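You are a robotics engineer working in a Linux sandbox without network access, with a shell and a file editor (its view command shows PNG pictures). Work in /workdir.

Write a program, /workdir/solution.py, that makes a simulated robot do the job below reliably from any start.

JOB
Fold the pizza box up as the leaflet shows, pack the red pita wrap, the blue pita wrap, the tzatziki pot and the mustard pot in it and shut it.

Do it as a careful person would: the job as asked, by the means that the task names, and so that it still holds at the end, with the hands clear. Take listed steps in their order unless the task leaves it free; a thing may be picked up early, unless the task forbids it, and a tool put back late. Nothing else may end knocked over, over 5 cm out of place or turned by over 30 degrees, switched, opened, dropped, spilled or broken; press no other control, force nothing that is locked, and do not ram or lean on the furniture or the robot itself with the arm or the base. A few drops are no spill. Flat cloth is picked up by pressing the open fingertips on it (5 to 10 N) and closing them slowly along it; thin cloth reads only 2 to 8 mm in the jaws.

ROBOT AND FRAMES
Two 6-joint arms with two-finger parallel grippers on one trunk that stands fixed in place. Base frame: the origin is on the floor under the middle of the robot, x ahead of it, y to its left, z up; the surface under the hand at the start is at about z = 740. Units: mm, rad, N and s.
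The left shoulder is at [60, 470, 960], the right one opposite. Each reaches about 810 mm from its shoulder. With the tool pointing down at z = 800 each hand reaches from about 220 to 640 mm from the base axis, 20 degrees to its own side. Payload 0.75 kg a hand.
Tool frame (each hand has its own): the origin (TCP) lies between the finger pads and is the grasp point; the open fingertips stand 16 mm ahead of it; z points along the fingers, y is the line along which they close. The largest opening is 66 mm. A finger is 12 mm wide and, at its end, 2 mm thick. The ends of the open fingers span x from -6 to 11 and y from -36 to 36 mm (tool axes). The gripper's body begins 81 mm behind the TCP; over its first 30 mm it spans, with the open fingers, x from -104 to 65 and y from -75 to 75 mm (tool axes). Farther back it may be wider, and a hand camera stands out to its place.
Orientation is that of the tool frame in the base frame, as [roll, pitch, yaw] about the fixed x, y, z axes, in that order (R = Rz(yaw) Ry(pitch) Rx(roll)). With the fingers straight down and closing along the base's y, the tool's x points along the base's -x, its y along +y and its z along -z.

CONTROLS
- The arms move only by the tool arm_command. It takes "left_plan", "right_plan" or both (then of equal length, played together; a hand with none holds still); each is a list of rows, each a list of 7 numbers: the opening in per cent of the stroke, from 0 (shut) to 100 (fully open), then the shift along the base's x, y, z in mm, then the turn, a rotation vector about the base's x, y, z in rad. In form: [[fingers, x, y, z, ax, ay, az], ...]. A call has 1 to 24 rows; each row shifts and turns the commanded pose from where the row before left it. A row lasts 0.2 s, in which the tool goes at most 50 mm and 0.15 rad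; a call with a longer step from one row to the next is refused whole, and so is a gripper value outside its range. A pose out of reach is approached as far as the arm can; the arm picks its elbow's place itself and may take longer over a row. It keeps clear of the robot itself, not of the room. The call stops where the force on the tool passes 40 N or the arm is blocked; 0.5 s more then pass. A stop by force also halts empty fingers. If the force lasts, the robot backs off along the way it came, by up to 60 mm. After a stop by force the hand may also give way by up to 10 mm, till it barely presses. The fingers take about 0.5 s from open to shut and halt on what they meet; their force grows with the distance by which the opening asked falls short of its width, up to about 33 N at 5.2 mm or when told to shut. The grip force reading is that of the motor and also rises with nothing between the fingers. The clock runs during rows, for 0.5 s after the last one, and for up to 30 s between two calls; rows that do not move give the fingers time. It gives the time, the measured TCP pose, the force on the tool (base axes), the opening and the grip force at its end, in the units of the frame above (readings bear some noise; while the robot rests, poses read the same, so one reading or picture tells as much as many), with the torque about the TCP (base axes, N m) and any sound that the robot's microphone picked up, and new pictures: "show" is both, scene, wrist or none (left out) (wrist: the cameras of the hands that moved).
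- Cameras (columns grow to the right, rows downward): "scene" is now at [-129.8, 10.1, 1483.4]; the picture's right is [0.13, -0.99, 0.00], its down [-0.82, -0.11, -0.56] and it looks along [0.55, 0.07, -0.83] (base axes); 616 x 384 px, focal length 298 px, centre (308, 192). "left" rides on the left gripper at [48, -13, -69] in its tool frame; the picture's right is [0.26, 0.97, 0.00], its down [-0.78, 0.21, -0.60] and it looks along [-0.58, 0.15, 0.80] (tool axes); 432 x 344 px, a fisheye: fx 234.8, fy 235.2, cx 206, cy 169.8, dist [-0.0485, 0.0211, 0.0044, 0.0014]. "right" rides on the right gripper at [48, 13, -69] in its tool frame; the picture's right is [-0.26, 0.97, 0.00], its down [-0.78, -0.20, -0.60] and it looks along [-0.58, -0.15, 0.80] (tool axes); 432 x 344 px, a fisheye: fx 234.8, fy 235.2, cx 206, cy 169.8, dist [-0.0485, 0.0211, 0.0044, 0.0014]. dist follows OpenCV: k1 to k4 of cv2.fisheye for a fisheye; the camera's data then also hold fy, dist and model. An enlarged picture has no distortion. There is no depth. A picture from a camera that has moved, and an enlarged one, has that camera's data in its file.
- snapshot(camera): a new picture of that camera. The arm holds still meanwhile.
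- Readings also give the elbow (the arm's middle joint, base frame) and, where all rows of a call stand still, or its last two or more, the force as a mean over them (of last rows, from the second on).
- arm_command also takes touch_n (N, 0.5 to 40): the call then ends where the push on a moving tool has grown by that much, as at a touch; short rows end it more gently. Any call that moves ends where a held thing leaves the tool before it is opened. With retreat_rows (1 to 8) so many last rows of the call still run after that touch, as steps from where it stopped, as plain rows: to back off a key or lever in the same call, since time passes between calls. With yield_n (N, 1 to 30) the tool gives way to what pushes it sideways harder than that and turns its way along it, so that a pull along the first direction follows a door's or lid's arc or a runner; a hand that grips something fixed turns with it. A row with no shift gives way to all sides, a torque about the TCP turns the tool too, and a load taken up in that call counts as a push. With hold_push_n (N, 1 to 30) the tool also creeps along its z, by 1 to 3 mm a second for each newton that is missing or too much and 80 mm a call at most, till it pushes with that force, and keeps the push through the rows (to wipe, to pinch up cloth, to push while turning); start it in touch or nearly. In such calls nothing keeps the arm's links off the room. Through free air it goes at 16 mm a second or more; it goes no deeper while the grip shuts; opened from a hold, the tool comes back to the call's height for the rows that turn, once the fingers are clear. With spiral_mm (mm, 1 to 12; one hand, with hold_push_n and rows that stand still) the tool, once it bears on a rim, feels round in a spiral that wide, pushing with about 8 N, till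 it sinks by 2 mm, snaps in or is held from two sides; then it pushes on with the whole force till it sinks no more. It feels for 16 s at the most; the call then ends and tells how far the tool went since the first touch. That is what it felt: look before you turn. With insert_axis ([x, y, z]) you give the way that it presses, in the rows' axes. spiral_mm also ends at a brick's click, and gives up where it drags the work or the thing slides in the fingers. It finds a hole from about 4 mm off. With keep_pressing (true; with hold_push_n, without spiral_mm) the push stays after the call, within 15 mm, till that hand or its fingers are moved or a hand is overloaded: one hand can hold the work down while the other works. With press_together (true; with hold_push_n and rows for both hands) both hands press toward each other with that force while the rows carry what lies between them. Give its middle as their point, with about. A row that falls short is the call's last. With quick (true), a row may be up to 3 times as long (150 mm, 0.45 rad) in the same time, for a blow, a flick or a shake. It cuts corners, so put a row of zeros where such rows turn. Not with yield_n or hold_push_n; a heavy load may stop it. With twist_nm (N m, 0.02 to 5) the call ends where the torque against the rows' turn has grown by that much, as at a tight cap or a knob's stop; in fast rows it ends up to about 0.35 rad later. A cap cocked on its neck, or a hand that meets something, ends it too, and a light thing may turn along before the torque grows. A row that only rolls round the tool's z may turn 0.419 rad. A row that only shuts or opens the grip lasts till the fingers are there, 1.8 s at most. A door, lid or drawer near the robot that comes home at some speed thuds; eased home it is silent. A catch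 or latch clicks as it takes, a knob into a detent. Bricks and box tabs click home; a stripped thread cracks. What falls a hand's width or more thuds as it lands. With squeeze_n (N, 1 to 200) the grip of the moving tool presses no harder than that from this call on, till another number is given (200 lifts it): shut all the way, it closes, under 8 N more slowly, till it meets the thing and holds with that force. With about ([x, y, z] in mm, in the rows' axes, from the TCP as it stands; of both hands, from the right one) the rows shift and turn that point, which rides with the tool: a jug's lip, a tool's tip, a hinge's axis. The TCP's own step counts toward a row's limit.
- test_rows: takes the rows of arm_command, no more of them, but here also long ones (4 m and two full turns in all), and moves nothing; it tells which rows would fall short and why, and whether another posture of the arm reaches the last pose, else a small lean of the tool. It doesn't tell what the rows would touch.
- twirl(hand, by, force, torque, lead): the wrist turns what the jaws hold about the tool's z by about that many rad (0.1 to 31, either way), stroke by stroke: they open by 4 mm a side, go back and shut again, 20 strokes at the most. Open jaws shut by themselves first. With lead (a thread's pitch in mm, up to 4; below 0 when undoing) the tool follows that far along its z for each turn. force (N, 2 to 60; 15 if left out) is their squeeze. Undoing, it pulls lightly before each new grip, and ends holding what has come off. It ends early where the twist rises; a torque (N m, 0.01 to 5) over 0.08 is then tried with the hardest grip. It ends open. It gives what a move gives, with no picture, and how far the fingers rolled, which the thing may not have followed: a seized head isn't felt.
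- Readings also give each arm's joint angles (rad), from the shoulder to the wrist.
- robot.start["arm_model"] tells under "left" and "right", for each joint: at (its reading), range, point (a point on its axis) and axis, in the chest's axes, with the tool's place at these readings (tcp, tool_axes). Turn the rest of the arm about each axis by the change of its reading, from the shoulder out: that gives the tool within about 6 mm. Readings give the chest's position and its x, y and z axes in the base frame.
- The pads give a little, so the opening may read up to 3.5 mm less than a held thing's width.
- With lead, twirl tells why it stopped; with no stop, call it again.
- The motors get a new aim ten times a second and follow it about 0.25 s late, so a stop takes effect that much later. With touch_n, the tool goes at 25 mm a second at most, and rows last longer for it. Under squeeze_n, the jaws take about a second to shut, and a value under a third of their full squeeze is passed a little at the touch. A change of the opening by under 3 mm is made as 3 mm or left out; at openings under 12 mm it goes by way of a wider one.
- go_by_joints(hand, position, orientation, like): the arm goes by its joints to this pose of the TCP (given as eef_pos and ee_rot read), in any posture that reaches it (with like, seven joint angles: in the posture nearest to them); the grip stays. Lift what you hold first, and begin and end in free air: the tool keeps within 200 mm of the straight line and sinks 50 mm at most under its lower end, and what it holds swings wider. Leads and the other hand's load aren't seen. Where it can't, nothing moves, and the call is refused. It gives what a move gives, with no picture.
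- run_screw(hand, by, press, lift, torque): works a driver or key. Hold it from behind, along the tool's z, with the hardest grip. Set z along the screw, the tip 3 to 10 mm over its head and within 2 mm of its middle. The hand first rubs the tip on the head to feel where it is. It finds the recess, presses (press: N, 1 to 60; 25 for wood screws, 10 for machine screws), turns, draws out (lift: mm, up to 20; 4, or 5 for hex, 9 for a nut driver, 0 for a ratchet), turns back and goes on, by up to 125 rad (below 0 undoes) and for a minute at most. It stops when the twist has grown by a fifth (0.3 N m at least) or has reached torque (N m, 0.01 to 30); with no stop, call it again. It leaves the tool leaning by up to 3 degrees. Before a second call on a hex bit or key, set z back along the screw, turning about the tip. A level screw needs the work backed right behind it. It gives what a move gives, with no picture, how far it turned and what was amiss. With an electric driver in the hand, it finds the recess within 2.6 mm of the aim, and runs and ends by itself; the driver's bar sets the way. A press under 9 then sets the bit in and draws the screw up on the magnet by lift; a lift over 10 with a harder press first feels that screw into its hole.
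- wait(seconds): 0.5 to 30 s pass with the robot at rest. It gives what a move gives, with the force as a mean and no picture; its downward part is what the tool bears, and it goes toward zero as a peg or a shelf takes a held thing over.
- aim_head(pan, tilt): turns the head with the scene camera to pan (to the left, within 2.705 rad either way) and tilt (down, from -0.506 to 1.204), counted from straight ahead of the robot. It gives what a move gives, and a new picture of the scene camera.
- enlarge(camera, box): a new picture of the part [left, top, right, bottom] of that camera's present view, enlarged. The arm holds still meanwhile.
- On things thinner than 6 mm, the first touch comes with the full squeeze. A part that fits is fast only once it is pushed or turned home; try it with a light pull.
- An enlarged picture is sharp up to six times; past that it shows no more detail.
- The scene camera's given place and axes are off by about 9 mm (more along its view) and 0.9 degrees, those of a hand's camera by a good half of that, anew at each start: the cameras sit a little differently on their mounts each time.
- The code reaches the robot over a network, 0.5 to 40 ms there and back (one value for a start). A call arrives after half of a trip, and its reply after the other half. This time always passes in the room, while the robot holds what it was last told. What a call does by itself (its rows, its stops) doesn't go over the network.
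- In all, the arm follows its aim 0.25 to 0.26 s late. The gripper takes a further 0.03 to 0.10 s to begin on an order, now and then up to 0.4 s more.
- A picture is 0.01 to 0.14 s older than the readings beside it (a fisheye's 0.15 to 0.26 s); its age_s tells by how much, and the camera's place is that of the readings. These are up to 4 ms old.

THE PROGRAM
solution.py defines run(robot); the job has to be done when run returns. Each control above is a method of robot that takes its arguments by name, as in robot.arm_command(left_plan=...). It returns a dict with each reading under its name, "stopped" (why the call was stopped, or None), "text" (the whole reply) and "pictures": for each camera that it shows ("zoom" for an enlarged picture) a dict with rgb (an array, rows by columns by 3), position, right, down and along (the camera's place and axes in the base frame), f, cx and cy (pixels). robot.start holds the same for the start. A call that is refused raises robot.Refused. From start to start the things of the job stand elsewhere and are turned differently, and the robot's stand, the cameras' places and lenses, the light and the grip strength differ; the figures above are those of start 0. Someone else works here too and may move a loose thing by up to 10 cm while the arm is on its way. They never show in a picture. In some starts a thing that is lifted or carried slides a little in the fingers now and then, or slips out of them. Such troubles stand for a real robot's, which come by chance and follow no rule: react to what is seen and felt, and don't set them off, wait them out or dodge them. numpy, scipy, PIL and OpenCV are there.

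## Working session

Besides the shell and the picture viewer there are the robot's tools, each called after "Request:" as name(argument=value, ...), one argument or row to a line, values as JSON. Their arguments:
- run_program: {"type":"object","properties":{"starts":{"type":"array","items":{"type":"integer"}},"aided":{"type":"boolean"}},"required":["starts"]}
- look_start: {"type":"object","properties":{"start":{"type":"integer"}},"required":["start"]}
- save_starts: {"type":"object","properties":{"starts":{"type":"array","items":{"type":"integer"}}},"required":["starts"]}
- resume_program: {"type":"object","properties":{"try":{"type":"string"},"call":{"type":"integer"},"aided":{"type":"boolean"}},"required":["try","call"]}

Start 0 reads:
time_s: 0.0
left_eef_pos: [465.3, 303.0, 966.6]
left_ee_rot: [3.136, -0.012, -3.141]
left_wrist_force: [-0.5, 0.4, 0.2]
left_wrist_torque: [-0.01, 0.01, -0.01]
left_finger_gap: 66.0
left_grip_force: 0.1
left_joint angles: [0.391, 0.307, 0.0, 1.47, 0.0, 1.377, 0.389]
left_elbow: [195.9, 413.8, 1228.0]
right_eef_pos: [351.7, -36.8, 980.9]
right_ee_rot: [-3.131, -0.007, -3.142]
right_wrist_force: [0.3, 0.9, 0.6]
right_wrist_torque: [-0.03, 0.01, 0.0]
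right_finger_gap: 66.0
right_grip_force: 0.0
right_joint angles: [0.977, 0.632, 0.0, 0.892, 0.0, 1.63, 0.977]
right_elbow: [186.1, -283.1, 1167.0]
chest position: [0.1, -0.1, 960.0]
chest axes: [[1.0, 0.0004, 0.0], [-0.0004, 1.0, 0.0], [0.0, 0.0, 1.0]]
head pan, tilt: [0.131, 0.983]
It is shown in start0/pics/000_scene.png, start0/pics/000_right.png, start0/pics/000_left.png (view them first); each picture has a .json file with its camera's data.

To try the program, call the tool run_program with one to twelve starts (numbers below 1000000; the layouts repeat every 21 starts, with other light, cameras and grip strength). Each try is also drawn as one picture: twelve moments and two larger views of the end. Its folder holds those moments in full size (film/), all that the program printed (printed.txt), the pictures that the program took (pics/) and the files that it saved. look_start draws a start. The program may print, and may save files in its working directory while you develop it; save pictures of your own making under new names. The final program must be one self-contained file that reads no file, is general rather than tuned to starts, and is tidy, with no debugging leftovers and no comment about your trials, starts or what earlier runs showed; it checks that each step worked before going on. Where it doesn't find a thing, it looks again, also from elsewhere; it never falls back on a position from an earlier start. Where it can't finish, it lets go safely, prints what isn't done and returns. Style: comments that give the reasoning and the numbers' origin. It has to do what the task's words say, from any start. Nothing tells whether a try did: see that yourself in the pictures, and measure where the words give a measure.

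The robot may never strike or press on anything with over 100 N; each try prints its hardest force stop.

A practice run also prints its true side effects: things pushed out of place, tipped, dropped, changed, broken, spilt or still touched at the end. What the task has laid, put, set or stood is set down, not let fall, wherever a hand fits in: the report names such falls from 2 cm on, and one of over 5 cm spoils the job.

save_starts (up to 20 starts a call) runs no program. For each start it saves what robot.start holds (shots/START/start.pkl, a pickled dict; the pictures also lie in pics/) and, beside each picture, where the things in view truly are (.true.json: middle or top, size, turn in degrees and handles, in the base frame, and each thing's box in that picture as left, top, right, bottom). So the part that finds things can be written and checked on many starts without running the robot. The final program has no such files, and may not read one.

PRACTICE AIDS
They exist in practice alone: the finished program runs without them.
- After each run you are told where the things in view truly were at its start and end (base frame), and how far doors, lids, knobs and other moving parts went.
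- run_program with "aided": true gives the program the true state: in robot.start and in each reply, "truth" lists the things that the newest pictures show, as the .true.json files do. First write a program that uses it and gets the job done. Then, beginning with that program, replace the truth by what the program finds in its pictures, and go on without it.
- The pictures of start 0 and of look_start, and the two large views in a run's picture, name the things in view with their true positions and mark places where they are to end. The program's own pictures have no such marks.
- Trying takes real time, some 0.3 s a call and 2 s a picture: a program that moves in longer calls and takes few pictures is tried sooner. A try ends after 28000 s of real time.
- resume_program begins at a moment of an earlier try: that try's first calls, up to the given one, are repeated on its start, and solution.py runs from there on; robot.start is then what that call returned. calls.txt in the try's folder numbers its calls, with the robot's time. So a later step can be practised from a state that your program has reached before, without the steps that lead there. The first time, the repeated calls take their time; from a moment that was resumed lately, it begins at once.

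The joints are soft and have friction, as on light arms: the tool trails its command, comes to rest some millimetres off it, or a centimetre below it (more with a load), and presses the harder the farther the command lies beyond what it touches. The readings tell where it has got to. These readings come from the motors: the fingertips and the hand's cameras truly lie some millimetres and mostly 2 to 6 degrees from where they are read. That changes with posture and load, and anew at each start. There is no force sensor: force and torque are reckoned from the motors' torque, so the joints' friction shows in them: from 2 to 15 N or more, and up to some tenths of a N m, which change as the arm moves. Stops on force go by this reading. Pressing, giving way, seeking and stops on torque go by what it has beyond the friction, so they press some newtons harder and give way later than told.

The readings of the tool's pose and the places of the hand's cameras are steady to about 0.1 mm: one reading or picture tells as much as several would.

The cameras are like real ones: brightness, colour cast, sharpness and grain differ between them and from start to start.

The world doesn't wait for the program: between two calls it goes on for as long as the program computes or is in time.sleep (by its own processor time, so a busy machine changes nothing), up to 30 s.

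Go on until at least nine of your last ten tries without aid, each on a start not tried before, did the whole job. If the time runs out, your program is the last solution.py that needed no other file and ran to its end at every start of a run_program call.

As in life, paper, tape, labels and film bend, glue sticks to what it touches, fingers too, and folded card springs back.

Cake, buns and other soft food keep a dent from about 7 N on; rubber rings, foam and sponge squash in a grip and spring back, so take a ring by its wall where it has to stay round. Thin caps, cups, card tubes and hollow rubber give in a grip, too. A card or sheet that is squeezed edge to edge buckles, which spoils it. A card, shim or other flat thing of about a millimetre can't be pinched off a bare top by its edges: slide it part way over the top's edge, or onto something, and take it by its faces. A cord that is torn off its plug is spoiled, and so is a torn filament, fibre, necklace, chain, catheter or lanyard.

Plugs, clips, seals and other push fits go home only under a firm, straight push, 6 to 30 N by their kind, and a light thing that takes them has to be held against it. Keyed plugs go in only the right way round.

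```bash
cd /workdir; ls -laR . | head -50; for f in start0/pics/*.json; do echo $f; cat $f; echo; done
```

```text
.:
total 16
drwxr-xr-x  4 agent agent 4096 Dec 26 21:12 .
drwxr-xr-x 22 root  root  4096 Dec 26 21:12 ..
drwxr-xr-x  2 agent agent 4096 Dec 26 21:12 pics
drwxr-xr-x  3 agent agent 4096 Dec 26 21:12 start0

./pics:
total 8
drwxr-xr-x 2 agent agent 4096 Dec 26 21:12 .
drwxr-xr-x 4 agent agent 4096 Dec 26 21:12 ..

./start0:
total 12
drwxr-xr-x 3 agent agent 4096 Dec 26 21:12 .
drwxr-xr-x 4 agent agent 4096 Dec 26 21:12 ..
drwxr-xr-x 2 agent agent 4096 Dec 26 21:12 pics

./start0/pics:
total 820
drwxr-xr-x 2 agent agent   4096 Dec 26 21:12 .
drwxr-xr-x 3 agent agent   4096 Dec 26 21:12 ..
-rw-r--r-- 1 agent agent    272 Jan  1  1970 000_left.json
-rw-r--r-- 1 agent agent 207764 Jan  1  1970 000_left.png
-rw-r--r-- 1 agent agent    271 Jan  1  1970 000_right.json
-rw-r--r-- 1 agent agent 203046 Jan  1  1970 000_right.png
-rw-r--r-- 1 agent agent    195 Jan  1  1970 000_scene.json
-rw-r--r-- 1 agent agent 402290 Jan  1  1970 000_scene.png
start0/pics/000_left.json
{"position": [417.6, 289.4, 1036.9], "right": [-0.2571, 0.9664, 0.0088], "down": [0.7828, 0.2029, 0.5883], "along": [0.5667, 0.1582, -0.8086], "f": 234.8, "cx": 206.0, "cy": 169.8, "fy": 235.2, "dist": [-0.0485, 0.0211, 0.0044, 0.0014], "model": "fisheye", "age_s": 0.151}
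start0/pics/000_right.json
{"position": [304.9, -23.7, 1051.0], "right": [0.2546, 0.967, -0.012], "down": [0.7801, -0.198, 0.5935], "along": [0.5715, -0.1605, -0.8047], "f": 234.8, "cx": 206.0, "cy": 169.8, "fy": 235.2, "dist": [-0.0485, 0.0211, 0.0044, 0.0014], "model": "fisheye", "age_s": 0.191}
start0/pics/000_scene.json
{"position": [-129.8, 10.1, 1483.4], "right": [0.1313, -0.9913, 0.0], "down": [-0.8246, -0.1093, -0.555], "along": [0.5502, 0.0729, -0.8318], "f": 298.3, "cx": 308.0, "cy": 192.0, "age_s": 0.043}
```

View /workdir/start0/pics/000_scene.png

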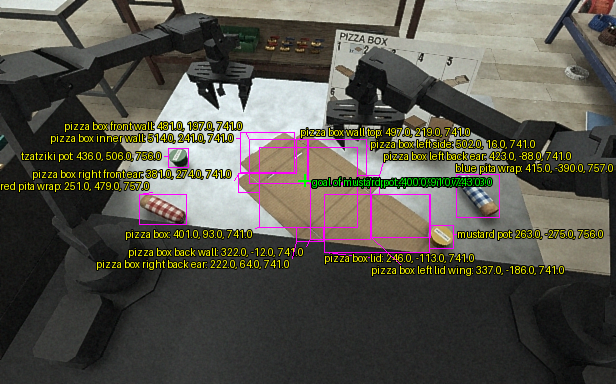

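View /workdir/start0/pics/000_right.png

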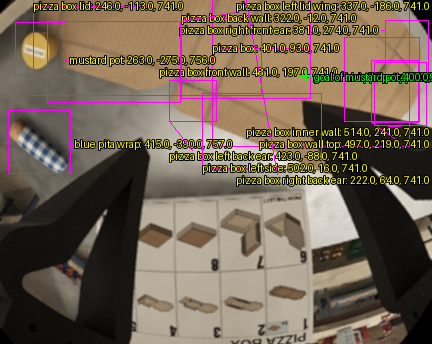

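View /workdir/start0/pics/000_left.png

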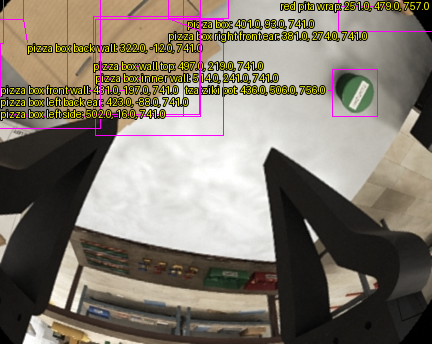

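Request:
save_starts(
  starts=[0,1,2,3,4,5,6,7,8,9,10,11,12,13,14,15,16,17,18,19],
)

```text
shots/0: start.pkl, pics/000_scene.true.json, pics/000_right.true.json, pics/000_left.true.json
shots/1: start.pkl, pics/000_scene.true.json, pics/000_right.true.json, pics/000_left.true.json
shots/2: start.pkl, pics/000_scene.true.json, pics/000_right.true.json, pics/000_left.true.json
shots/3: start.pkl, pics/000_scene.true.json, pics/000_right.true.json, pics/000_left.true.json
shots/4: start.pkl, pics/000_scene.true.json, pics/000_right.true.json, pics/000_left.true.json
shots/5: start.pkl, pics/000_scene.true.json, pics/000_right.true.json, pics/000_left.true.json
shots/6: start.pkl, pics/000_scene.true.json, pics/000_right.true.json, pics/000_left.true.json
shots/7: start.pkl, pics/000_scene.true.json, pics/000_right.true.json, pics/000_left.true.json
shots/8: start.pkl, pics/000_scene.true.json, pics/000_right.true.json, pics/000_left.true.json
shots/9: start.pkl, pics/000_scene.true.json, pics/000_right.true.json, pics/000_left.true.json
shots/10: start.pkl, pics/000_scene.true.json, pics/000_right.true.json, pics/000_left.true.json
shots/11: start.pkl, pics/000_scene.true.json, pics/000_right.true.json, pics/000_left.true.json
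shots/12: start.pkl, pics/000_scene.true.json, pics/000_right.true.json, pics/000_left.true.json
shots/13: start.pkl, pics/000_scene.true.json, pics/000_right.true.json, pics/000_left.true.json
shots/14: start.pkl, pics/000_scene.true.json, pics/000_right.true.json, pics/000_left.true.json
shots/15: start.pkl, pics/000_scene.true.json, pics/000_right.true.json, pics/000_left.true.json
shots/16: start.pkl, pics/000_scene.true.json, pics/000_right.true.json, pics/000_left.true.json
shots/17: start.pkl, pics/000_scene.true.json, pics/000_right.true.json, pics/000_left.true.json
shots/18: start.pkl, pics/000_scene.true.json, pics/000_right.true.json, pics/000_left.true.json
shots/19: start.pkl, pics/000_scene.true.json, pics/000_right.true.json, pics/000_left.true.json
```

```bash
cd /workdir; nproc; free -g; python3 -c "import sys,numpy,scipy,cv2,PIL;print(sys.version,numpy.__version__,scipy.__version__,cv2.__version__,PIL.__version__)"; pip list 2>/dev/null | head -50
```

```text
2
               total        used        free      shared  buff/cache   available
Mem:               3           0           3           0           0           3
Swap:              0           0           0
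3.13.15 (main, Aug  5 2026, 12:25:43) [GCC 15.3.0] 2.3.5 1.16.1 4.12.0 12.3.0
```

```bash
cd /workdir; ls -R shots/0; cat shots/0/pics/000_scene.true.json; echo; python3 -c "
import pickle
s=pickle.load(open('shots/0/start.pkl','rb'))
for k,v in s.items():
    if k=='pictures':
        for c,p in v.items(): print(c,{a:(b if a!='rgb' else b.shape) for a,b in p.items()})
    else: print(k,':',v)
"
```

```text
shots/0:
pics
start.pkl

shots/0/pics:
000_left.json
000_left.png
000_left.true.json
000_right.json
000_right.png
000_right.true.json
000_scene.json
000_scene.png
000_scene.true.json
{"time_s": 0.0, "things": [{"name": "pizza box", "centre": [401.0, 93.0, 741.0], "size": [203.0, 213.0, 3.0], "yaw": 143.0, "tilt": 0, "foot_top_z": [740.0, 743.0], "box": [259, 147, 357, 227]}, {"name": "red pita wrap", "centre": [251.0, 479.0, 757.0], "size": [44.0, 136.0, 34.0], "yaw": -18.0, "tilt": 0, "foot_top_z": [740.0, 774.0], "box": [139, 194, 186, 224]}, {"name": "pizza box inside", "top": [400.0, 91.0, 743.0], "size": [176.0, 176.0], "yaw": 143.0}, {"name": "blue pita wrap", "centre": [415.0, -390.0, 757.0], "size": [44.0, 136.0, 34.0], "yaw": 120.0, "tilt": 0, "foot_top_z": [740.0, 774.0], "box": [456, 174, 499, 217]}, {"name": "tzatziki pot", "centre": [436.0, 506.0, 756.0], "size": [55.0, 55.0, 32.0], "yaw": -3.0, "tilt": 0, "foot_top_z": [740.0, 772.0], "box": [168, 148, 188, 167]}, {"name": "mustard pot", "centre": [263.0, -275.0, 756.0], "size": [55.0, 55.0, 32.0], "yaw": -131.0, "tilt": 0, "foot_top_z": [740.0, 772.0], "box": [429, 225, 453, 248]}, {"name": "pizza box inner wall", "centre": [514.0, 241.0, 741.0], "handles": [[524.0, 254.0, 741.0]], "moves": "turns", "axis": [0.8, -0.6, 0.0], "pivot": [499.0, 222.0, 741.0], "now": 0.0, "shut_open": [90.0, 0.0], "box":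 [240, 132, 294, 172]}, {"name": "pizza box wall top", "centre": [497.0, 219.0, 741.0], "moves": "turns", "axis": [0.8, -0.6, 0.0], "pivot": [495.0, 217.0, 741.0], "now": 0.0, "shut_open": [90.0, 0.0], "box": [249, 139, 296, 173]}, {"name": "pizza box right front ear", "centre": [381.0, 274.0, 741.0], "handles": [[398.0, 290.0, 741.0]], "moves": "turns", "axis": [0.8, -0.6, 0.0], "pivot": [363.0, 251.0, 741.0], "now": 0.0, "shut_open": [90.0, 0.0], "box": [238, 173, 259, 192]}, {"name": "pizza box back wall", "centre": [322.0, -12.0, 741.0], "moves": "turns", "axis": [-0.8, 0.6, 0.0], "pivot": [337.0, 8.0, 741.0], "now": -0.0, "shut_open": [90.0, 0.0], "box": [310, 184, 370, 239]}, {"name": "pizza box front wall", "centre": [481.0, 197.0, 741.0], "moves": "turns", "axis": [0.8, -0.6, 0.0], "pivot": [466.0, 178.0, 741.0], "now": -0.0, "shut_open": [90.0, 0.0], "box": [249, 139, 307, 183]}, {"name": "pizza box left back ear", "centre": [423.0, -88.0, 741.0], "handles": [[403.0, -99.0, 741.0]], "moves": "turns", "axis": [-0.8, 0.6, 0.0], "pivot": [440.0, -66.0, 741.0], "now": 0.0, "shut_open": [90.0, 0.0], "box": [357, 175, 379, 194]}, {"name": "pizza box lid", "centre": [246.0, -113.0, 741.0], "moves": "turns", "axis": [-0.8, 0.6, 0.0], "pivot": [308.0, -32.0, 741.0], "now": -0.0, "shut_open": [90.0, 0.0], "box": [324, 194, 429, 252]}, {"name": "pizza box left lid wing", "centre": [337.0, -186.0, 741.0], "handles": [[341.0, -203.0, 741.0]], "moves": "turns", "axis": [-0.6, -0.8, 0.0], "pivot": [323.0, -171.0, 741.0], "now": 0.0, "shut_open": [90.0, 0.0], "box": [371, 194, 430, 237]}, {"name": "pizza box left side", "centre": [502.0, 16.0, 741.0], "moves": "turns", "axis": [-0.6, -0.8, 0.0], "pivot": [482.0, 31.0, 741.0], "now": 0.0, "shut_open": [90.0, 0.0], "box": [308, 139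, 366, 183]}, {"name": "pizza box right back ear", "centre": [222.0, 64.0, 741.0], "handles": [[213.0, 45.0, 741.0]], "moves": "turns", "axis": [-0.8, 0.6, 0.0], "pivot": [238.0, 87.0, 741.0], "now": 0.0, "shut_open": [90.0, 0.0], "box": [296, 227, 323, 241]}]}
stopped : None
text : time_s: 0.0
left_eef_pos: [465.3, 303.0, 966.6]
left_ee_rot: [3.136, -0.012, -3.141]
left_wrist_force: [-0.5, 0.4, 0.2]
left_wrist_torque: [-0.01, 0.01, -0.01]
left_finger_gap: 66.0
left_grip_force: 0.1
left_joint angles: [0.391, 0.307, 0.0, 1.47, 0.0, 1.377, 0.389]
left_elbow: [195.9, 413.8, 1228.0]
right_eef_pos: [351.7, -36.8, 980.9]
right_ee_rot: [-3.131, -0.007, -3.142]
right_wrist_force: [0.3, 0.9, 0.6]
right_wrist_torque: [-0.03, 0.01, 0.0]
right_finger_gap: 66.0
right_grip_force: 0.0
right_joint angles: [0.977, 0.632, 0.0, 0.892, 0.0, 1.63, 0.977]
right_elbow: [186.1, -283.1, 1167.0]
chest position: [0.1, -0.1, 960.0]
chest axes: [[1.0, 0.0004, 0.0], [-0.0004, 1.0, 0.0], [0.0, 0.0, 1.0]]
head pan, tilt: [0.131, 0.983]
time_s : 0.0
left_eef_pos : [465.3, 303.0, 966.6]
left_ee_rot : [3.136, -0.012, -3.141]
left_wrist_force : [-0.5, 0.4, 0.2]
left_wrist_torque : [-0.01, 0.01, -0.01]
left_finger_gap : 66.0
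left_grip_force : 0.1
left_joint angles : [0.391, 0.307, 0.0, 1.47, 0.0, 1.377, 0.389]
left_elbow : [195.9, 413.8, 1228.0]
right_eef_pos : [351.7, -36.8, 980.9]
right_ee_rot : [-3.131, -0.007, -3.142]
right_wrist_force : [0.3, 0.9, 0.6]
right_wrist_torque : [-0.03, 0.01, 0.0]
right_finger_gap : 66.0
right_grip_force : 0.0
right_joint angles : [0.977, 0.632, 0.0, 0.892, 0.0, 1.63, 0.977]
right_elbow : [186.1, -283.1, 1167.0]
chest position : [0.1, -0.1, 960.0]
chest axes : [[1.0, 0.0004, 0.0], [-0.0004, 1.0, 0.0], [0.0, 0.0, 1.0]]
head pan, tilt : [0.131, 0.983]
scene {'position': array([-129.8,   10.1, 1483.4]), 'right': array([ 0.1313, -0.9913,  0.    ]), 'down': array([-0.8246, -0.1093, -0.555 ]), 'along': array([ 0.5502,  0.0729, -0.8318]), 'f': 298.3, 'cx': 308.0, 'cy': 192.0, 'age_s': 0.043, 'rgb': (384, 616, 3)}
right {'position': array([ 304.9,  -23.7, 1051. ]), 'right': array([ 0.2546,  0.967 , -0.012 ]), 'down': array([ 0.7801, -0.198 ,  0.5935]), 'along': array([ 0.5715, -0.1605, -0.8047]), 'f': 234.8, 'cx': 206.0, 'cy': 169.8, 'fy': 235.2, 'dist': array([-0.0485,  0.0211,  0.0044,  0.0014]), 'model': 'fisheye', 'age_s': 0.191, 'rgb': (344, 432, 3)}
left {'position': array([ 417.6,  289.4, 1036.9]), 'right': array([-0.2571,  0.9664,  0.0088]), 'down': array([0.7828, 0.2029, 0.5883]), 'along': array([ 0.5667,  0.1582, -0.8086]), 'f': 234.8, 'cx': 206.0, 'cy': 169.8, 'fy': 235.2, 'dist': array([-0.0485,  0.0211,  0.0044,  0.0014]), 'model': 'fisheye', 'age_s': 0.151, 'rgb': (344, 432, 3)}
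arm_model : {'left': {'at': [0.39113, 0.30735, 0.0, 1.47027, -0.00017, 1.37759, 0.38991], 'range': [[-3.05433, 3.05433], [-1.81514, 1.22173], [0.0, 0.0], [0.03491, 3.10669], [-3.05433, 3.05433], [-1.8326, 2.19911], [-3.05433, 3.05433]], 'point': [[60.0, 470.0, -48.0], [60.0, 470.0, 0.0], [60.0, 470.0, 0.0], [196.4, 413.7, 267.9], [377.3, 339.1, 226.9], [467.8, 301.8, 206.3], [466.5, 302.4, 101.6]], 'axis': [[0.0, 0.0, -1.0], [0.3813, 0.9245, 0.0], [0.0, 0.0, 0.0], [0.3813, 0.9245, 0.0], [-0.9048, 0.3732, 0.2053], [0.3813, 0.9244, 0.0002], [0.0125, -0.0053, 0.9999]], 'slides': [False, False, False, False, False, False, False], 'tcp': [465.4, 302.9, 6.6], 'tool_axes': [[-0.9999, 0.0005, 0.0117], [0.0005, 1.0, 0.0053], [-0.0117, 0.0053, -0.9999]]}, 'right': {'at': [0.97808, 0.63198, 0.0, 0.89221, -0.00035, 1.63066, 0.97738], 'range': [[-3.05433, 3.05433], [-1.81514, 1.22173], [0.0, 0.0], [0.03491, 3.10669], [-3.05433, 3.05433], [-1.8326, 2.19911], [-3.05433, 3.05433]], 'point': [[60.0, -470.0, -48.1], [60.0, -470.0, 0.0], [60.0, -470.0, 0.0], [185.8, -283.1, 206.9], [297.4, -117.4, 216.2], [353.2, -34.6, 220.9], [352.5, -35.7, 116.1]], 'axis': [[0.0, 0.0, 1.0], [-0.8295, 0.5586, 0.0], [0.0, 0.0, 0.0], [-0.8295, 0.5586, 0.0], [0.5579, 0.8286, 0.0466], [-0.8295, 0.5586, -0.0003], [-0.0072, -0.0112, -0.9999]], 'slides': [False, False, False, False, False, False, False], 'tcp': [351.9, -36.8, 21.1], 'tool_axes': [[-1.0, 0.0001, 0.0064], [0.0001, 0.9999, -0.0112], [-0.0064, -0.0112, -0.9999]]}}
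```

Request:
save_starts(
  starts=[20,21,22,23,24,25,26,27,28,29,30,31,32,33,34,35,36,37,38,39],
)

```text
shots/20: start.pkl, pics/000_scene.true.json, pics/000_right.true.json, pics/000_left.true.json
shots/21: start.pkl, pics/000_scene.true.json, pics/000_right.true.json, pics/000_left.true.json
shots/22: start.pkl, pics/000_scene.true.json, pics/000_right.true.json, pics/000_left.true.json
shots/23: start.pkl, pics/000_scene.true.json, pics/000_right.true.json, pics/000_left.true.json
shots/24: start.pkl, pics/000_scene.true.json, pics/000_right.true.json, pics/000_left.true.json
shots/25: start.pkl, pics/000_scene.true.json, pics/000_right.true.json, pics/000_left.true.json
shots/26: start.pkl, pics/000_scene.true.json, pics/000_right.true.json, pics/000_left.true.json
shots/27: start.pkl, pics/000_scene.true.json, pics/000_right.true.json, pics/000_left.true.json
shots/28: start.pkl, pics/000_scene.true.json, pics/000_right.true.json, pics/000_left.true.json
shots/29: start.pkl, pics/000_scene.true.json, pics/000_right.true.json, pics/000_left.true.json
shots/30: start.pkl, pics/000_scene.true.json, pics/000_right.true.json, pics/000_left.true.json
shots/31: start.pkl, pics/000_scene.true.json, pics/000_right.true.json, pics/000_left.true.json
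shots/32: start.pkl, pics/000_scene.true.json, pics/000_right.true.json, pics/000_left.true.json
shots/33: start.pkl, pics/000_scene.true.json, pics/000_right.true.json, pics/000_left.true.json
shots/34: start.pkl, pics/000_scene.true.json, pics/000_right.true.json, pics/000_left.true.json
shots/35: start.pkl, pics/000_scene.true.json, pics/000_right.true.json, pics/000_left.true.json
shots/36: start.pkl, pics/000_scene.true.json, pics/000_right.true.json, pics/000_left.true.json
shots/37: start.pkl, pics/000_scene.true.json, pics/000_right.true.json, pics/000_left.true.json
shots/38: start.pkl, pics/000_scene.true.json, pics/000_right.true.json, pics/000_left.true.json
shots/39: start.pkl, pics/000_scene.true.json, pics/000_right.true.json, pics/000_left.true.json
```

```bash
cd /workdir; mkdir -p dev v; cat > dev/montage.py <<'E'
import pickle,numpy as np,sys
from PIL import Image,ImageDraw
ims=[]
for s in range(21):
    d=pickle.load(open(f'shots/{s}/start.pkl','rb'))
    im=Image.fromarray(d['pictures']['scene']['rgb']).crop((60,20,560,300))
    ImageDraw.Draw(im).text((5,5),str(s),fill=(255,0,0))
    ims.append(im)
for k in range(2):
    M=Image.new('RGB',(1500,280*4))
    for i,im in enumerate(ims[k*12:k*12+12]): M.paste(im,(500*(i%3),280*(i//3)))
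    M.save(f'v/m{k}.png')
E
python3 dev/montage.py
python3 - <<'E'
import json
for s in range(40):
    t=json.load(open(f'/workdir/shots/{s}/pics/000_scene.true.json'))['things']
    d={x['name']:x for x in t}
    o=f'{s:2d} '
    for n in ['pizza box','red pita wrap','blue pita wrap','tzatziki pot','mustard pot']:
        if n in d: o+=f"{n[:4]} {d[n]['centre']} {d[n]['yaw']} {d[n]['size'] if n!='mustard pot' and n!='blue pita wrap' else ''}| "
    print(o.replace('.0',''))
names=set()
for s in range(40):
    for c in ['scene','left','right']:
        for x in json.load(open(f'/workdir/shots/{s}/pics/000_{c}.true.json'))['things']: names.add(x['name'])
print(sorted(names))
E
```

```text
 0 pizz [401, 93, 741] 143 [203, 213, 3]| red  [251, 479, 757] -18 [44, 136, 34]| blue [415, -390, 757] 120 | tzat [436, 506, 756] -3 [55, 55, 32]| must [263, -275, 756] -131 | 
 1 pizz [468, 98, 741] 149 [203, 213, 3]| red  [672, 244, 757] 9 [44, 136, 34]| blue [317, -441, 757] 15 | tzat [515, 508, 756] 150 [55, 55, 32]| must [538, -319, 756] -138 | 
 2 pizz [432, 38, 741] -177 [203, 213, 3]| red  [688, 358, 757] 0 [44, 136, 34]| blue [560, -423, 757] 117 | tzat [402, 380, 756] 49 [55, 55, 32]| must [391, -440, 756] 33 | 
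 3 pizz [416, 186, 741] -169 [203, 213, 3]| red  [646, 366, 757] 71 [44, 136, 34]| blue [510, -303, 757] -10 | tzat [302, 506, 756] -15 [55, 55, 32]| must [314, -262, 756] -121 | 
 4 pizz [421, 130, 741] 180 [203, 213, 3]| red  [511, 491, 757] 43 [44, 136, 34]| blue [507, -371, 757] -161 | tzat [343, 400, 756] -138 [55, 55, 32]| must [379, -352, 756] -132 | 
 5 pizz [467, 51, 741] 177 [203, 213, 3]| red  [574, 470, 757] 33 [44, 136, 34]| blue [458, -436, 757] 91 | tzat [291, 314, 756] -20 [55, 55, 32]| must [302, -349, 756] 12 | 
 6 pizz [413, 148, 741] -171 [203, 213, 3]| red  [582, 474, 757] 47 [44, 136, 34]| blue [464, -488, 757] 110 | tzat [393, 502, 756] 120 [55, 55, 32]| must [332, -329, 756] 72 | 
 7 pizz [437, 201, 741] -180 [203, 213, 3]| red  [302, 510, 757] 10 [44, 136, 34]| blue [550, -339, 757] -33 | tzat [401, 487, 756] -160 [55, 55, 32]| must [278, -373, 756] -106 | 
 8 pizz [381, 212, 741] 171 [203, 213, 3]| red  [560, 547, 757] -91 [44, 136, 34]| blue [313, -349, 757] -155 | tzat [415, 501, 756] 41 [55, 55, 32]| must [470, -366, 756] 80 | 
 9 pizz [440, 49, 741] -178 [203, 213, 3]| red  [567, 480, 757] 115 [44, 136, 34]| blue [454, -490, 757] 80 | tzat [401, 416, 756] -63 [55, 55, 32]| must [281, -305, 756] -124 | 
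10 pizz [408, 85, 741] -170 [203, 213, 3]| red  [602, 453, 757] 82 [44, 136, 34]| blue [431, -432, 757] -120 | tzat [712, 215, 756] 75 [55, 55, 32]| must [306, -360, 756] -164 | 
11 pizz [415, 114, 741] 170 [203, 213, 3]| red  [405, 453, 757] 175 [44, 136, 34]| blue [396, -459, 757] 44 | tzat [617, 306, 756] -23 [55, 55, 32]| must [651, -441, 756] 7 | 
12 pizz [438, 43, 741] -177 [203, 213, 3]| red  [658, 427, 757] 61 [44, 136, 34]| blue [367, -406, 757] -104 | tzat [384, 376, 756] 171 [55, 55, 32]| must [596, -437, 756] 27 | 
13 pizz [449, 230, 741] 162 [203, 213, 3]| red  [610, 482, 757] 23 [44, 136, 34]| blue [562, -295, 757] -140 | tzat [309, 533, 756] 174 [55, 55, 32]| must [367, -238, 756] 73 | 
14 pizz [428, 116, 741] 158 [203, 213, 3]| red  [392, 493, 757] -121 [44, 136, 34]| blue [531, -413, 757] -7 | tzat [326, 352, 756] 31 [55, 55, 32]| must [417, -347, 756] 177 | 
15 pizz [387, 89, 741] -173 [203, 213, 3]| red  [630, 296, 757] -109 [44, 136, 34]| blue [484, -448, 757] -135 | tzat [394, 420, 756] -174 [55, 55, 32]| must [276, -344, 756] 5 | 
16 pizz [381, 103, 741] -164 [203, 213, 3]| red  [288, 561, 757] -142 [44, 136, 34]| blue [472, -403, 757] 158 | tzat [270, 373, 756] -76 [55, 55, 32]| must [293, -365, 756] -3 | 
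17 pizz [408, 104, 741] 170 [203, 213, 3]| red  [550, 432, 757] -138 [44, 136, 34]| blue [521, -430, 757] -67 | tzat [309, 378, 756] 58 [55, 55, 32]| must [335, -362, 756] -9 | 
18 pizz [397, 43, 741] 161 [203, 213, 3]| red  [612, 403, 757] 76 [44, 136, 34]| blue [503, -300, 757] 105 | tzat [462, 444, 756] -73 [55, 55, 32]| must [439, -423, 756] -36 | 
19 pizz [435, 197, 741] 152 [203, 213, 3]| red  [514, 484, 757] 130 [44, 136, 34]| blue [682, -397, 757] 4 | tzat [310, 435, 756] 20 [55, 55, 32]| must [315, -333, 756] -50 | 
20 pizz [433, 134, 741] 174 [203, 213, 3]| red  [529, 485, 757] -78 [44, 136, 34]| blue [485, -350, 757] 26 | tzat [379, 525, 756] 124 [55, 55, 32]| must [248, -264, 756] -35 | 
21 pizz [401, 93, 741] 143 [203, 213, 3]| red  [251, 479, 757] -18 [44, 136, 34]| blue [415, -390, 757] 120 | tzat [436, 506, 756] -3 [55, 55, 32]| must [263, -275, 756] -131 | 
22 pizz [468, 98, 741] 149 [203, 213, 3]| red  [672, 244, 757] 9 [44, 136, 34]| blue [317, -441, 757] 15 | tzat [515, 508, 756] 150 [55, 55, 32]| must [538, -319, 756] -138 | 
23 pizz [432, 38, 741] -177 [203, 213, 3]| red  [688, 358, 757] 0 [44, 136, 34]| blue [560, -423, 757] 117 | tzat [402, 380, 756] 49 [55, 55, 32]| must [391, -440, 756] 33 | 
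24 pizz [416, 186, 741] -169 [203, 213, 3]| red  [646, 367, 757] 71 [44, 136, 34]| blue [510, -303, 757] -10 | tzat [302, 506, 756] -15 [55, 55, 32]| must [314, -262, 756] -121 | 
25 pizz [421, 130, 741] 180 [203, 213, 3]| red  [511, 491, 757] 43 [44, 136, 34]| blue [507, -371, 757] -161 | tzat [343, 400, 756] -138 [55, 55, 32]| must [379, -352, 756] -132 | 
26 pizz [467, 51, 741] 177 [203, 213, 3]| red  [574, 470, 757] 33 [44, 136, 34]| blue [459, -436, 757] 91 | tzat [291, 315, 756] -20 [55, 55, 32]| must [302, -349, 756] 12 | 
27 pizz [413, 148, 741] -171 [203, 213, 3]| red  [582, 474, 757] 47 [44, 136, 34]| blue [464, -488, 757] 110 | tzat [393, 502, 756] 120 [55, 55, 32]| must [332, -329, 756] 72 | 
28 pizz [437, 201, 741] -180 [203, 213, 3]| red  [302, 510, 757] 10 [44, 136, 34]| blue [550, -340, 757] -33 | tzat [401, 487, 756] -160 [55, 55, 32]| must [278, -373, 756] -106 | 
29 pizz [381, 212, 741] 171 [203, 213, 3]| red  [560, 547, 757] -91 [44, 136, 34]| blue [313, -349, 757] -155 | tzat [415, 501, 756] 41 [55, 55, 32]| must [470, -366, 756] 80 | 
30 pizz [440, 49, 741] -178 [203, 213, 3]| red  [567, 480, 757] 115 [44, 136, 34]| blue [454, -490, 757] 80 | tzat [402, 416, 756] -63 [55, 55, 32]| must [281, -305, 756] -124 | 
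31 pizz [408, 85, 741] -170 [203, 213, 3]| red  [602, 453, 757] 82 [44, 136, 34]| blue [431, -432, 757] -120 | tzat [712, 215, 756] 75 [55, 55, 32]| must [306, -360, 756] -164 | 
32 pizz [415, 114, 741] 170 [203, 213, 3]| red  [405, 453, 757] 175 [44, 136, 34]| blue [395, -460, 757] 44 | tzat [618, 305, 756] -23 [55, 55, 32]| must [651, -441, 756] 7 | 
33 pizz [438, 43, 741] -177 [203, 213, 3]| red  [658, 427, 757] 61 [44, 136, 34]| blue [367, -406, 757] -104 | tzat [384, 376, 756] 171 [55, 55, 32]| must [596, -437, 756] 27 | 
34 pizz [449, 230, 741] 162 [203, 213, 3]| red  [610, 482, 757] 23 [44, 136, 34]| blue [562, -295, 757] -140 | tzat [309, 533, 756] 174 [55, 55, 32]| must [367, -238, 756] 73 | 
35 pizz [428, 116, 741] 158 [203, 213, 3]| red  [392, 493, 757] -121 [44, 136, 34]| blue [531, -413, 757] -7 | tzat [326, 352, 756] 31 [55, 55, 32]| must [417, -347, 756] 177 | 
36 pizz [387, 89, 741] -173 [203, 213, 3]| red  [630, 296, 757] -109 [44, 136, 34]| blue [484, -448, 757] -135 | tzat [394, 420, 756] -174 [55, 55, 32]| must [276, -344, 756] 5 | 
37 pizz [381, 103, 741] -164 [203, 213, 3]| red  [288, 561, 757] -142 [44, 136, 34]| blue [472, -403, 757] 158 | tzat [270, 373, 756] -76 [55, 55, 32]| must [293, -365, 756] -3 | 
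38 pizz [408, 104, 741] 170 [203, 213, 3]| red  [550, 432, 757] -138 [44, 136, 34]| blue [521, -430, 757] -67 | tzat [309, 378, 756] 58 [55, 55, 32]| must [335, -362, 756] -9 | 
39 pizz [398, 43, 741] 161 [203, 213, 3]| red  [612, 402, 757] 76 [44, 136, 34]| blue [503, -300, 757] 105 | tzat [462, 443, 756] -73 [55, 55, 32]| must [439, -424, 756] -36 | 
['blue pita wrap', 'mustard pot', 'pizza box', 'pizza box back wall', 'pizza box front wall', 'pizza box inner wall', 'pizza box inside', 'pizza box left back ear', 'pizza box left front ear', 'pizza box left lid wing', 'pizza box left side', 'pizza box lid', 'pizza box lid flap', 'pizza box right back ear', 'pizza box right front ear', 'pizza box right lid wing', 'pizza box right side', 'pizza box wall top', 'red pita wrap', 'tzatziki pot']
```

View /workdir/v/m0.png

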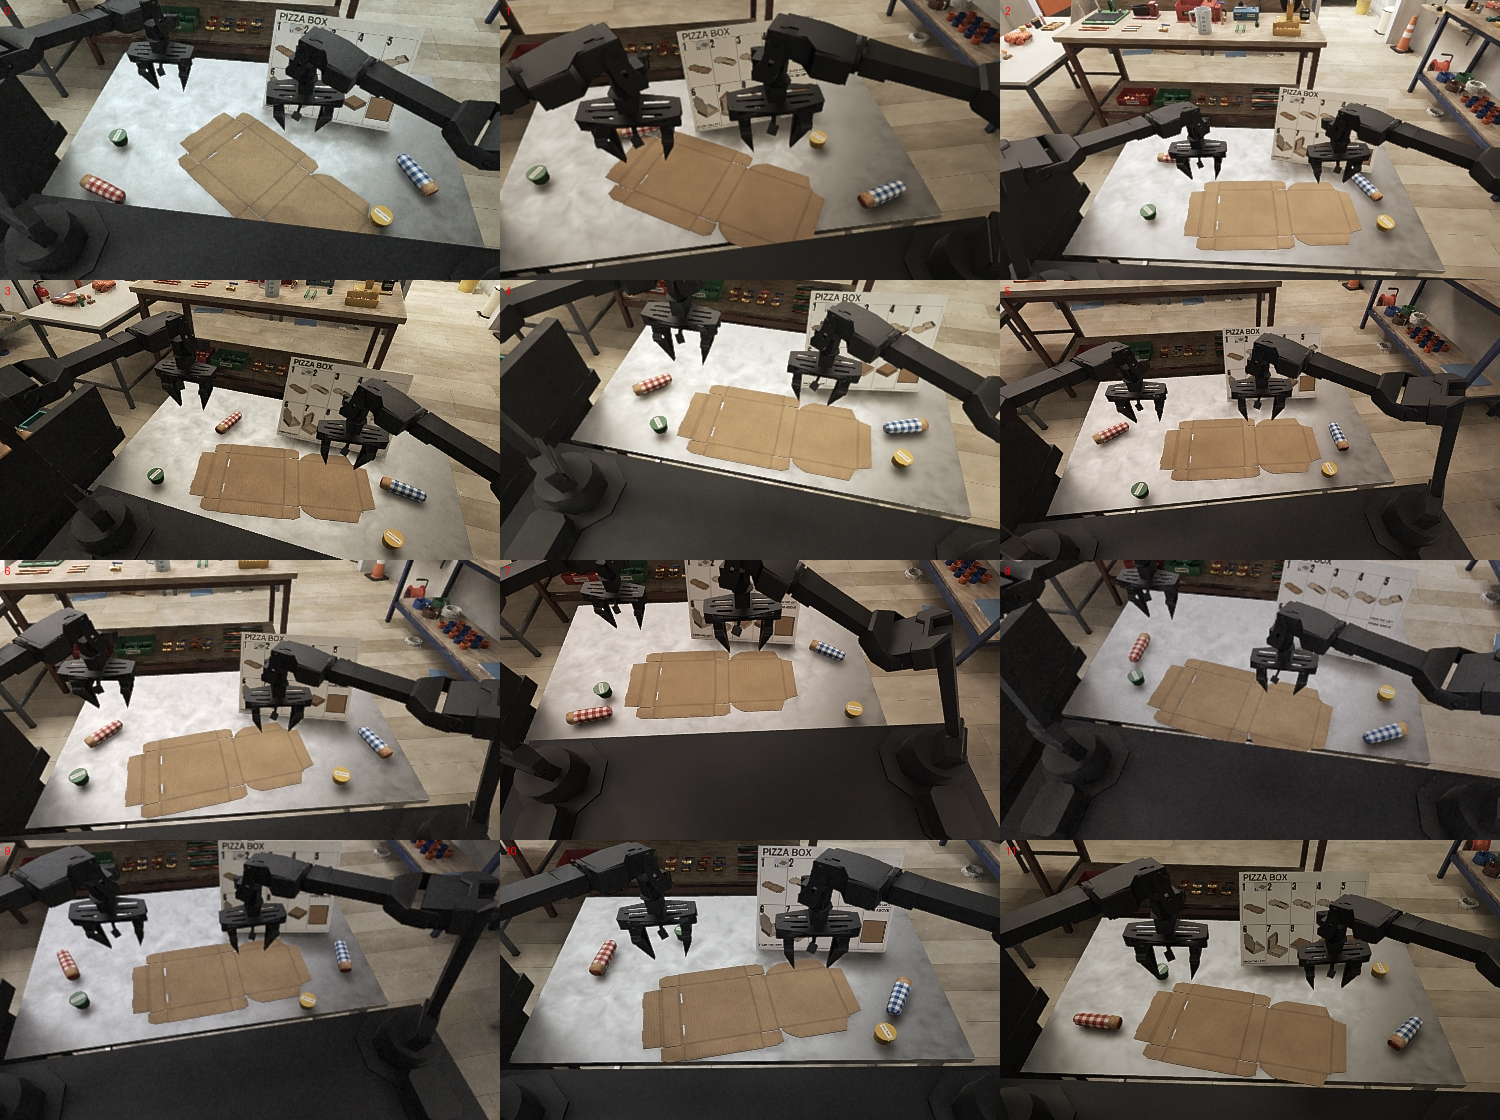

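View /workdir/v/m1.png

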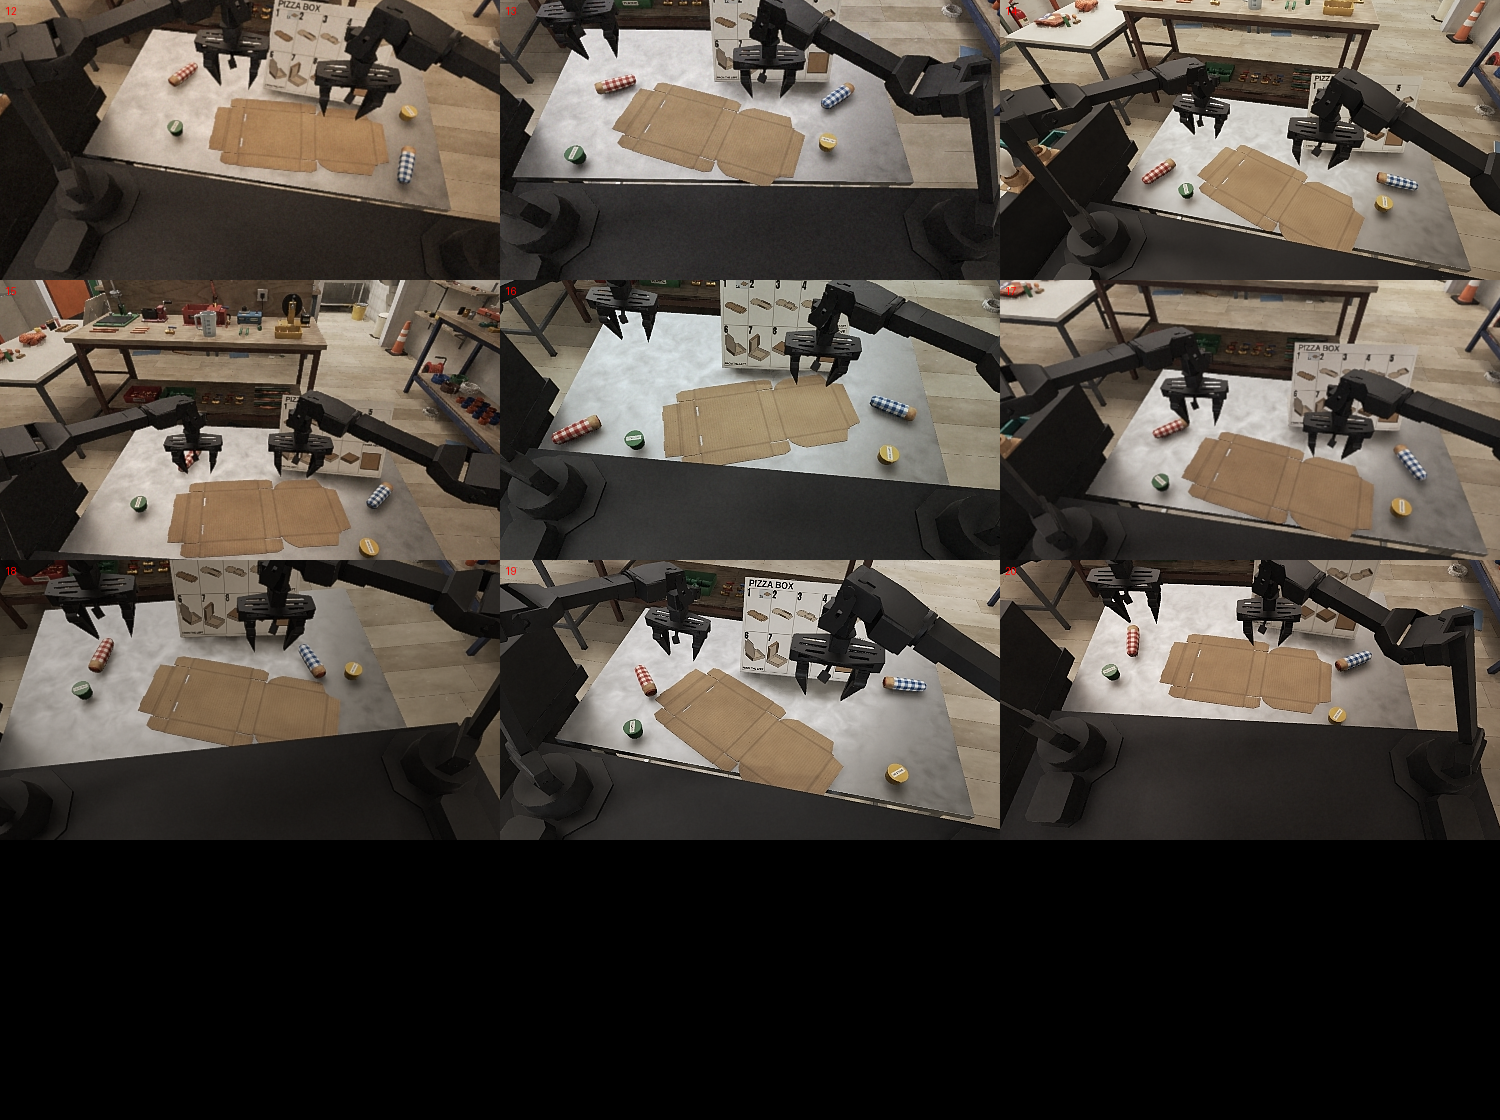

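```bash
cd /workdir; cat > solution.py <<'E'
import numpy as np, json, pickle
def run(robot):
    s=robot.start
    print(s.get('truth'))
    lp=np.array(s['left_eef_pos']); rp=np.array(s['right_eef_pos'])
    dl=(np.array([400,520,1000])-lp)/12; dr=(np.array([330,-480,1000])-rp)/12
    r=robot.arm_command(left_plan=[[100,*dl,0,0,0]]*12,right_plan=[[100,*dr,0,0,0]]*12,show='both')
    print(r['text'])
    r=robot.aim_head(pan=-0.1,tilt=0.75)
    print(r['text'])
    print(r.get('truth'))
    p=r['pictures']['scene']
    def pr(P):
        d=np.array(P)-p['position']; z=d@p['along']
        return p['cx']+p['f']*(d@p['right'])/z, p['cy']+p['f']*(d@p['down'])/z
    u,v=pr([700,-130,850])
    print(u,v)
    for b in ([u-90,v-70,u+90,v+70],[u-85,v-55,u+5,v+5],[u-5,v-55,u+85,v+5],[u-85,v-10,u+5,v+55],[u-5,v-10,u+85,v+55]):
        r=robot.enlarge(camera='scene',box=[int(x) for x in b])
        print(r['text'])
    u,v=pr([420,20,740])
    r=robot.enlarge(camera='scene',box=[int(u-130),int(v-60),int(u+130),int(v+60)])
    r=robot.enlarge(camera='scene',box=[int(u-120),int(v-55),int(u+10),int(v+55)])
    r=robot.enlarge(camera='scene',box=[int(u-10),int(v-55),int(u+120),int(v+55)])
E
```

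```text
(no output)
```

Request:
run_program(
  starts=[4],
  aided=true,
)

```text
start 4: the program ran to its end; ended at 5 s after 10 calls; force stops 0; side effects: none; picture: runs/003_start4/film.png
truly, at the start (base frame, mm): pizza box middle [421.0, 130.0, 741.0], turned 180.0 degrees; red pita wrap middle [511.0, 491.0, 757.0], turned 43.0 degrees; pizza box inside top [421.0, 128.0, 743.0], turned 180.0 degrees; blue pita wrap middle [507.0, -371.0, 757.0], turned -161.0 degrees; tzatziki pot middle [343.0, 400.0, 756.0], turned -138.0 degrees; mustard pot middle [379.0, -352.0, 756.0], turned -132.0 degrees; pizza box right back ear middle [294.0, 0.0, 741.0], turned to 0.0 degrees (shut 90.0, open 0.0); pizza box back wall middle [420.0, -2.0, 741.0], turned to -0.0 degrees (shut 90.0, open 0.0); pizza box right lid wing middle [303.0, -130.0, 741.0], turned to 0.0 degrees (shut 90.0, open 0.0); pizza box lid middle [419.0, -128.0, 741.0], turned to 0.0 degrees (shut 90.0, open 0.0); pizza box right side middle [295.0, 130.0, 741.0], turned to 0.0 degrees (shut 90.0, open 0.0); pizza box left back ear middle [546.0, -2.0, 741.0], turned to 0.0 degrees (shut 90.0, open 0.0); pizza box left lid wing middle [536.0, -132.0, 741.0], turned to 0.0 degrees (shut 90.0, open 0.0); pizza box right front ear middle [296.0, 263.0, 741.0], turned to -0.0 degrees (shut 90.0, open 0.0); pizza box lid flap middle [418.0, -249.0, 741.0], turned to 0.0 degrees (shut 90.0, open 0.0); pizza box front wall middle [422.0, 261.0, 741.0], turned to -0.0 degrees (shut 90.0, open 0.0)
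truly, at the end (base frame, mm): pizza box middle [421.0, 130.0, 741.0], turned 180.0 degrees; red pita wrap middle [511.0, 491.0, 757.0], turned 43.0 degrees; pizza box inside top [421.0, 128.0, 743.0], turned 180.0 degrees; blue pita wrap middle [507.0, -371.0, 757.0], turned -161.0 degrees; tzatziki pot middle [343.0, 400.0, 756.0], turned -138.0 degrees; mustard pot middle [379.0, -352.0, 756.0], turned -132.0 degrees; pizza box inner wall middle [422.0, 316.0, 741.0], turned to 0.0 degrees (shut 90.0, open 0.0); pizza box wall top middle [422.0, 289.0, 741.0], turned to 0.0 degrees (shut 90.0, open 0.0); pizza box lid flap middle [418.0, -249.0, 741.0], turned to 0.0 degrees (shut 90.0, open 0.0); pizza box front wall middle [422.0, 261.0, 741.0], turned to -0.0 degrees (shut 90.0, open 0.0); pizza box right front ear middle [296.0, 263.0, 741.0], turned to -0.0 degrees (shut 90.0, open 0.0); pizza box left front ear middle [548.0, 261.0, 741.0], turned to -0.0 degrees (shut 90.0, open 0.0); pizza box right lid wing middle [303.0, -130.0, 741.0], turned to 0.0 degrees (shut 90.0, open 0.0); pizza box lid middle [419.0, -128.0, 741.0], turned to 0.0 degrees (shut 90.0, open 0.0)
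truly, parts that move: pizza box right back ear turns from 90 (shut) to 0 (open) degrees: 0 at the start, 0 to 0 on the way, 0 at the end; pizza box back wall turns from 90 (shut) to 0 (open) degrees: -0 at the start, -0 to -0 on the way, -0 at the end; pizza box right lid wing turns from 90 (shut) to 0 (open) degrees: 0 at the start, 0 to 0 on the way, 0 at the end; pizza box lid turns from 90 (shut) to 0 (open) degrees: 0 at the start, 0 to 0 on the way, 0 at the end; pizza box right side turns from 90 (shut) to 0 (open) degrees: 0 at the start, 0 to 0 on the way, 0 at the end; pizza box left back ear turns from 90 (shut) to 0 (open) degrees: 0 at the start, 0 to 0 on the way, 0 at the end; pizza box left lid wing turns from 90 (shut) to 0 (open) degrees: 0 at the start, 0 to 0 on the way, 0 at the end; pizza box right front ear turns from 90 (shut) to 0 (open) degrees: -0 at the start, -0 to -0 on the way, -0 at the end
 'yaw': 43.0, 'tilt': 0, 'foot_top_z': [740.0, 774.0]}, {'name': 'pizza box inside', 'top': [421.0, 128.0, 743.0], 'size': [176.0, 176.0], 'yaw': 180.0}, {'name': 'blue pita wrap', 'centre': [507.0, -371.0, 757.0], 'size': [44.0, 136.0, 34.0], 'yaw': -161.0, 'tilt': 0, 'foot_top_z': [740.0, 774.0]}, {'name': 'tzatziki pot', 'centre': [343.0, 400.0, 756.0], 'size': [55.0, 55.0, 32.0], 'yaw': -138.0, 'tilt': 0, 'foot_top_z': [740.0, 772.0]}, {'name': 'mustard pot', 'centre': [379.0, -352.0, 756.0], 'size': [55.0, 55.0, 32.0], 'yaw': -132.0, 'tilt': 0, 'foot_top_z': [740.0, 772.0]}, {'name': 'pizza box inner wall', 'centre': [422.0, 316.0, 741.0], 'handles': [[422.0, 332.0, 741.0]], 'moves': 'turns', 'axis': [1.0, -0.01, 0.0], 'pivot': [422.0, 292.0, 741.0], 'now': 0.0, 'shut_open': [90.0, 0.0]}, {'name': 'pizza box wall top', 'centre': [422.0, 289.0, 741.0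], 'moves': 'turns', 'axis': [1.0, -0.01, 0.0], 'pivot': [422.0, 285.0, 741.0], 'now': 0.0, 'shut_open': [90.0, 0.0]}, {'name': 'pizza box lid flap', 'centre': [418.0, -249.0, 741.0], 'handles': [[418.0, -262.0, 741.0]], 'moves': 'turns', 'axis': [-1.0, 0.01, 0.0], 'pivot': [419.0, -229.0, 741.0], 'now': 0.0, 'shut_open': [90.0, 0.0]}, {'name': 'pizza box front wall', 'centre': [422.0, 261.0, 741.0], 'moves': 'turns', 'axis': [1.0, -0.01, 0.0], 'pivot': [422.0, 236.0, 741.0], 'now': -0.0, 'shut_open': [90.0, 0.0]}, {'name': 'pizza box right front ear', 'centre': [296.0, 263.0, 741.0], 'handles': [[300.0, 286.0, 741.0]], 'moves': 'turns', 'axis': [1.0, -0.01, 0.0], 'pivot': [295.0, 234.0, 741.0], 'now': -0.0, 'shut_open': [90.0, 0.0]}, {'name': 'pizza box left front ear', 'centre': [548.0, 261.0, 741.0], 'handles': [[538.0, 284.0, 741.0]], 'moves': 'turns', 'axis': [1.0, -0.01, 0.0], 'pivot': [548.0, 232.0, 741.0], 'now': -0.0, 'shut_open': [90.0, 0.0]}, {'name': 'pizza box right lid wing', 'centre': [303.0, -130.0, 741.0], 'handles': [[289.0, -141.0, 741.0]], 'moves': 'turns', 'axis': [0.01, 1.0, 0.0], 'pivot': [322.0, -127.0, 741.0], 'now': 0.0, 'shut_open': [90.0, 0.0]}, {'name': 'pizza box lid', 'centre': [419.0, -128.0, 741.0], 'moves': 'turns', 'axis': [-1.0, 0.01, 0.0], 'pivot': [420.0, -26.0, 741.0], 'now': 0.0, 'shut_open': [90.0, 0.0]}]
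318.4435263035164 169.7295752617469
2.74 times; it has an f, cx and cy of its own
6.40 times; it has an f, cx and cy of its own
6.40 times; it has an f, cx and cy of its own
5.91 times; it has an f, cx and cy of its own
5.91 times; it has an f, cx and cy of its own
```

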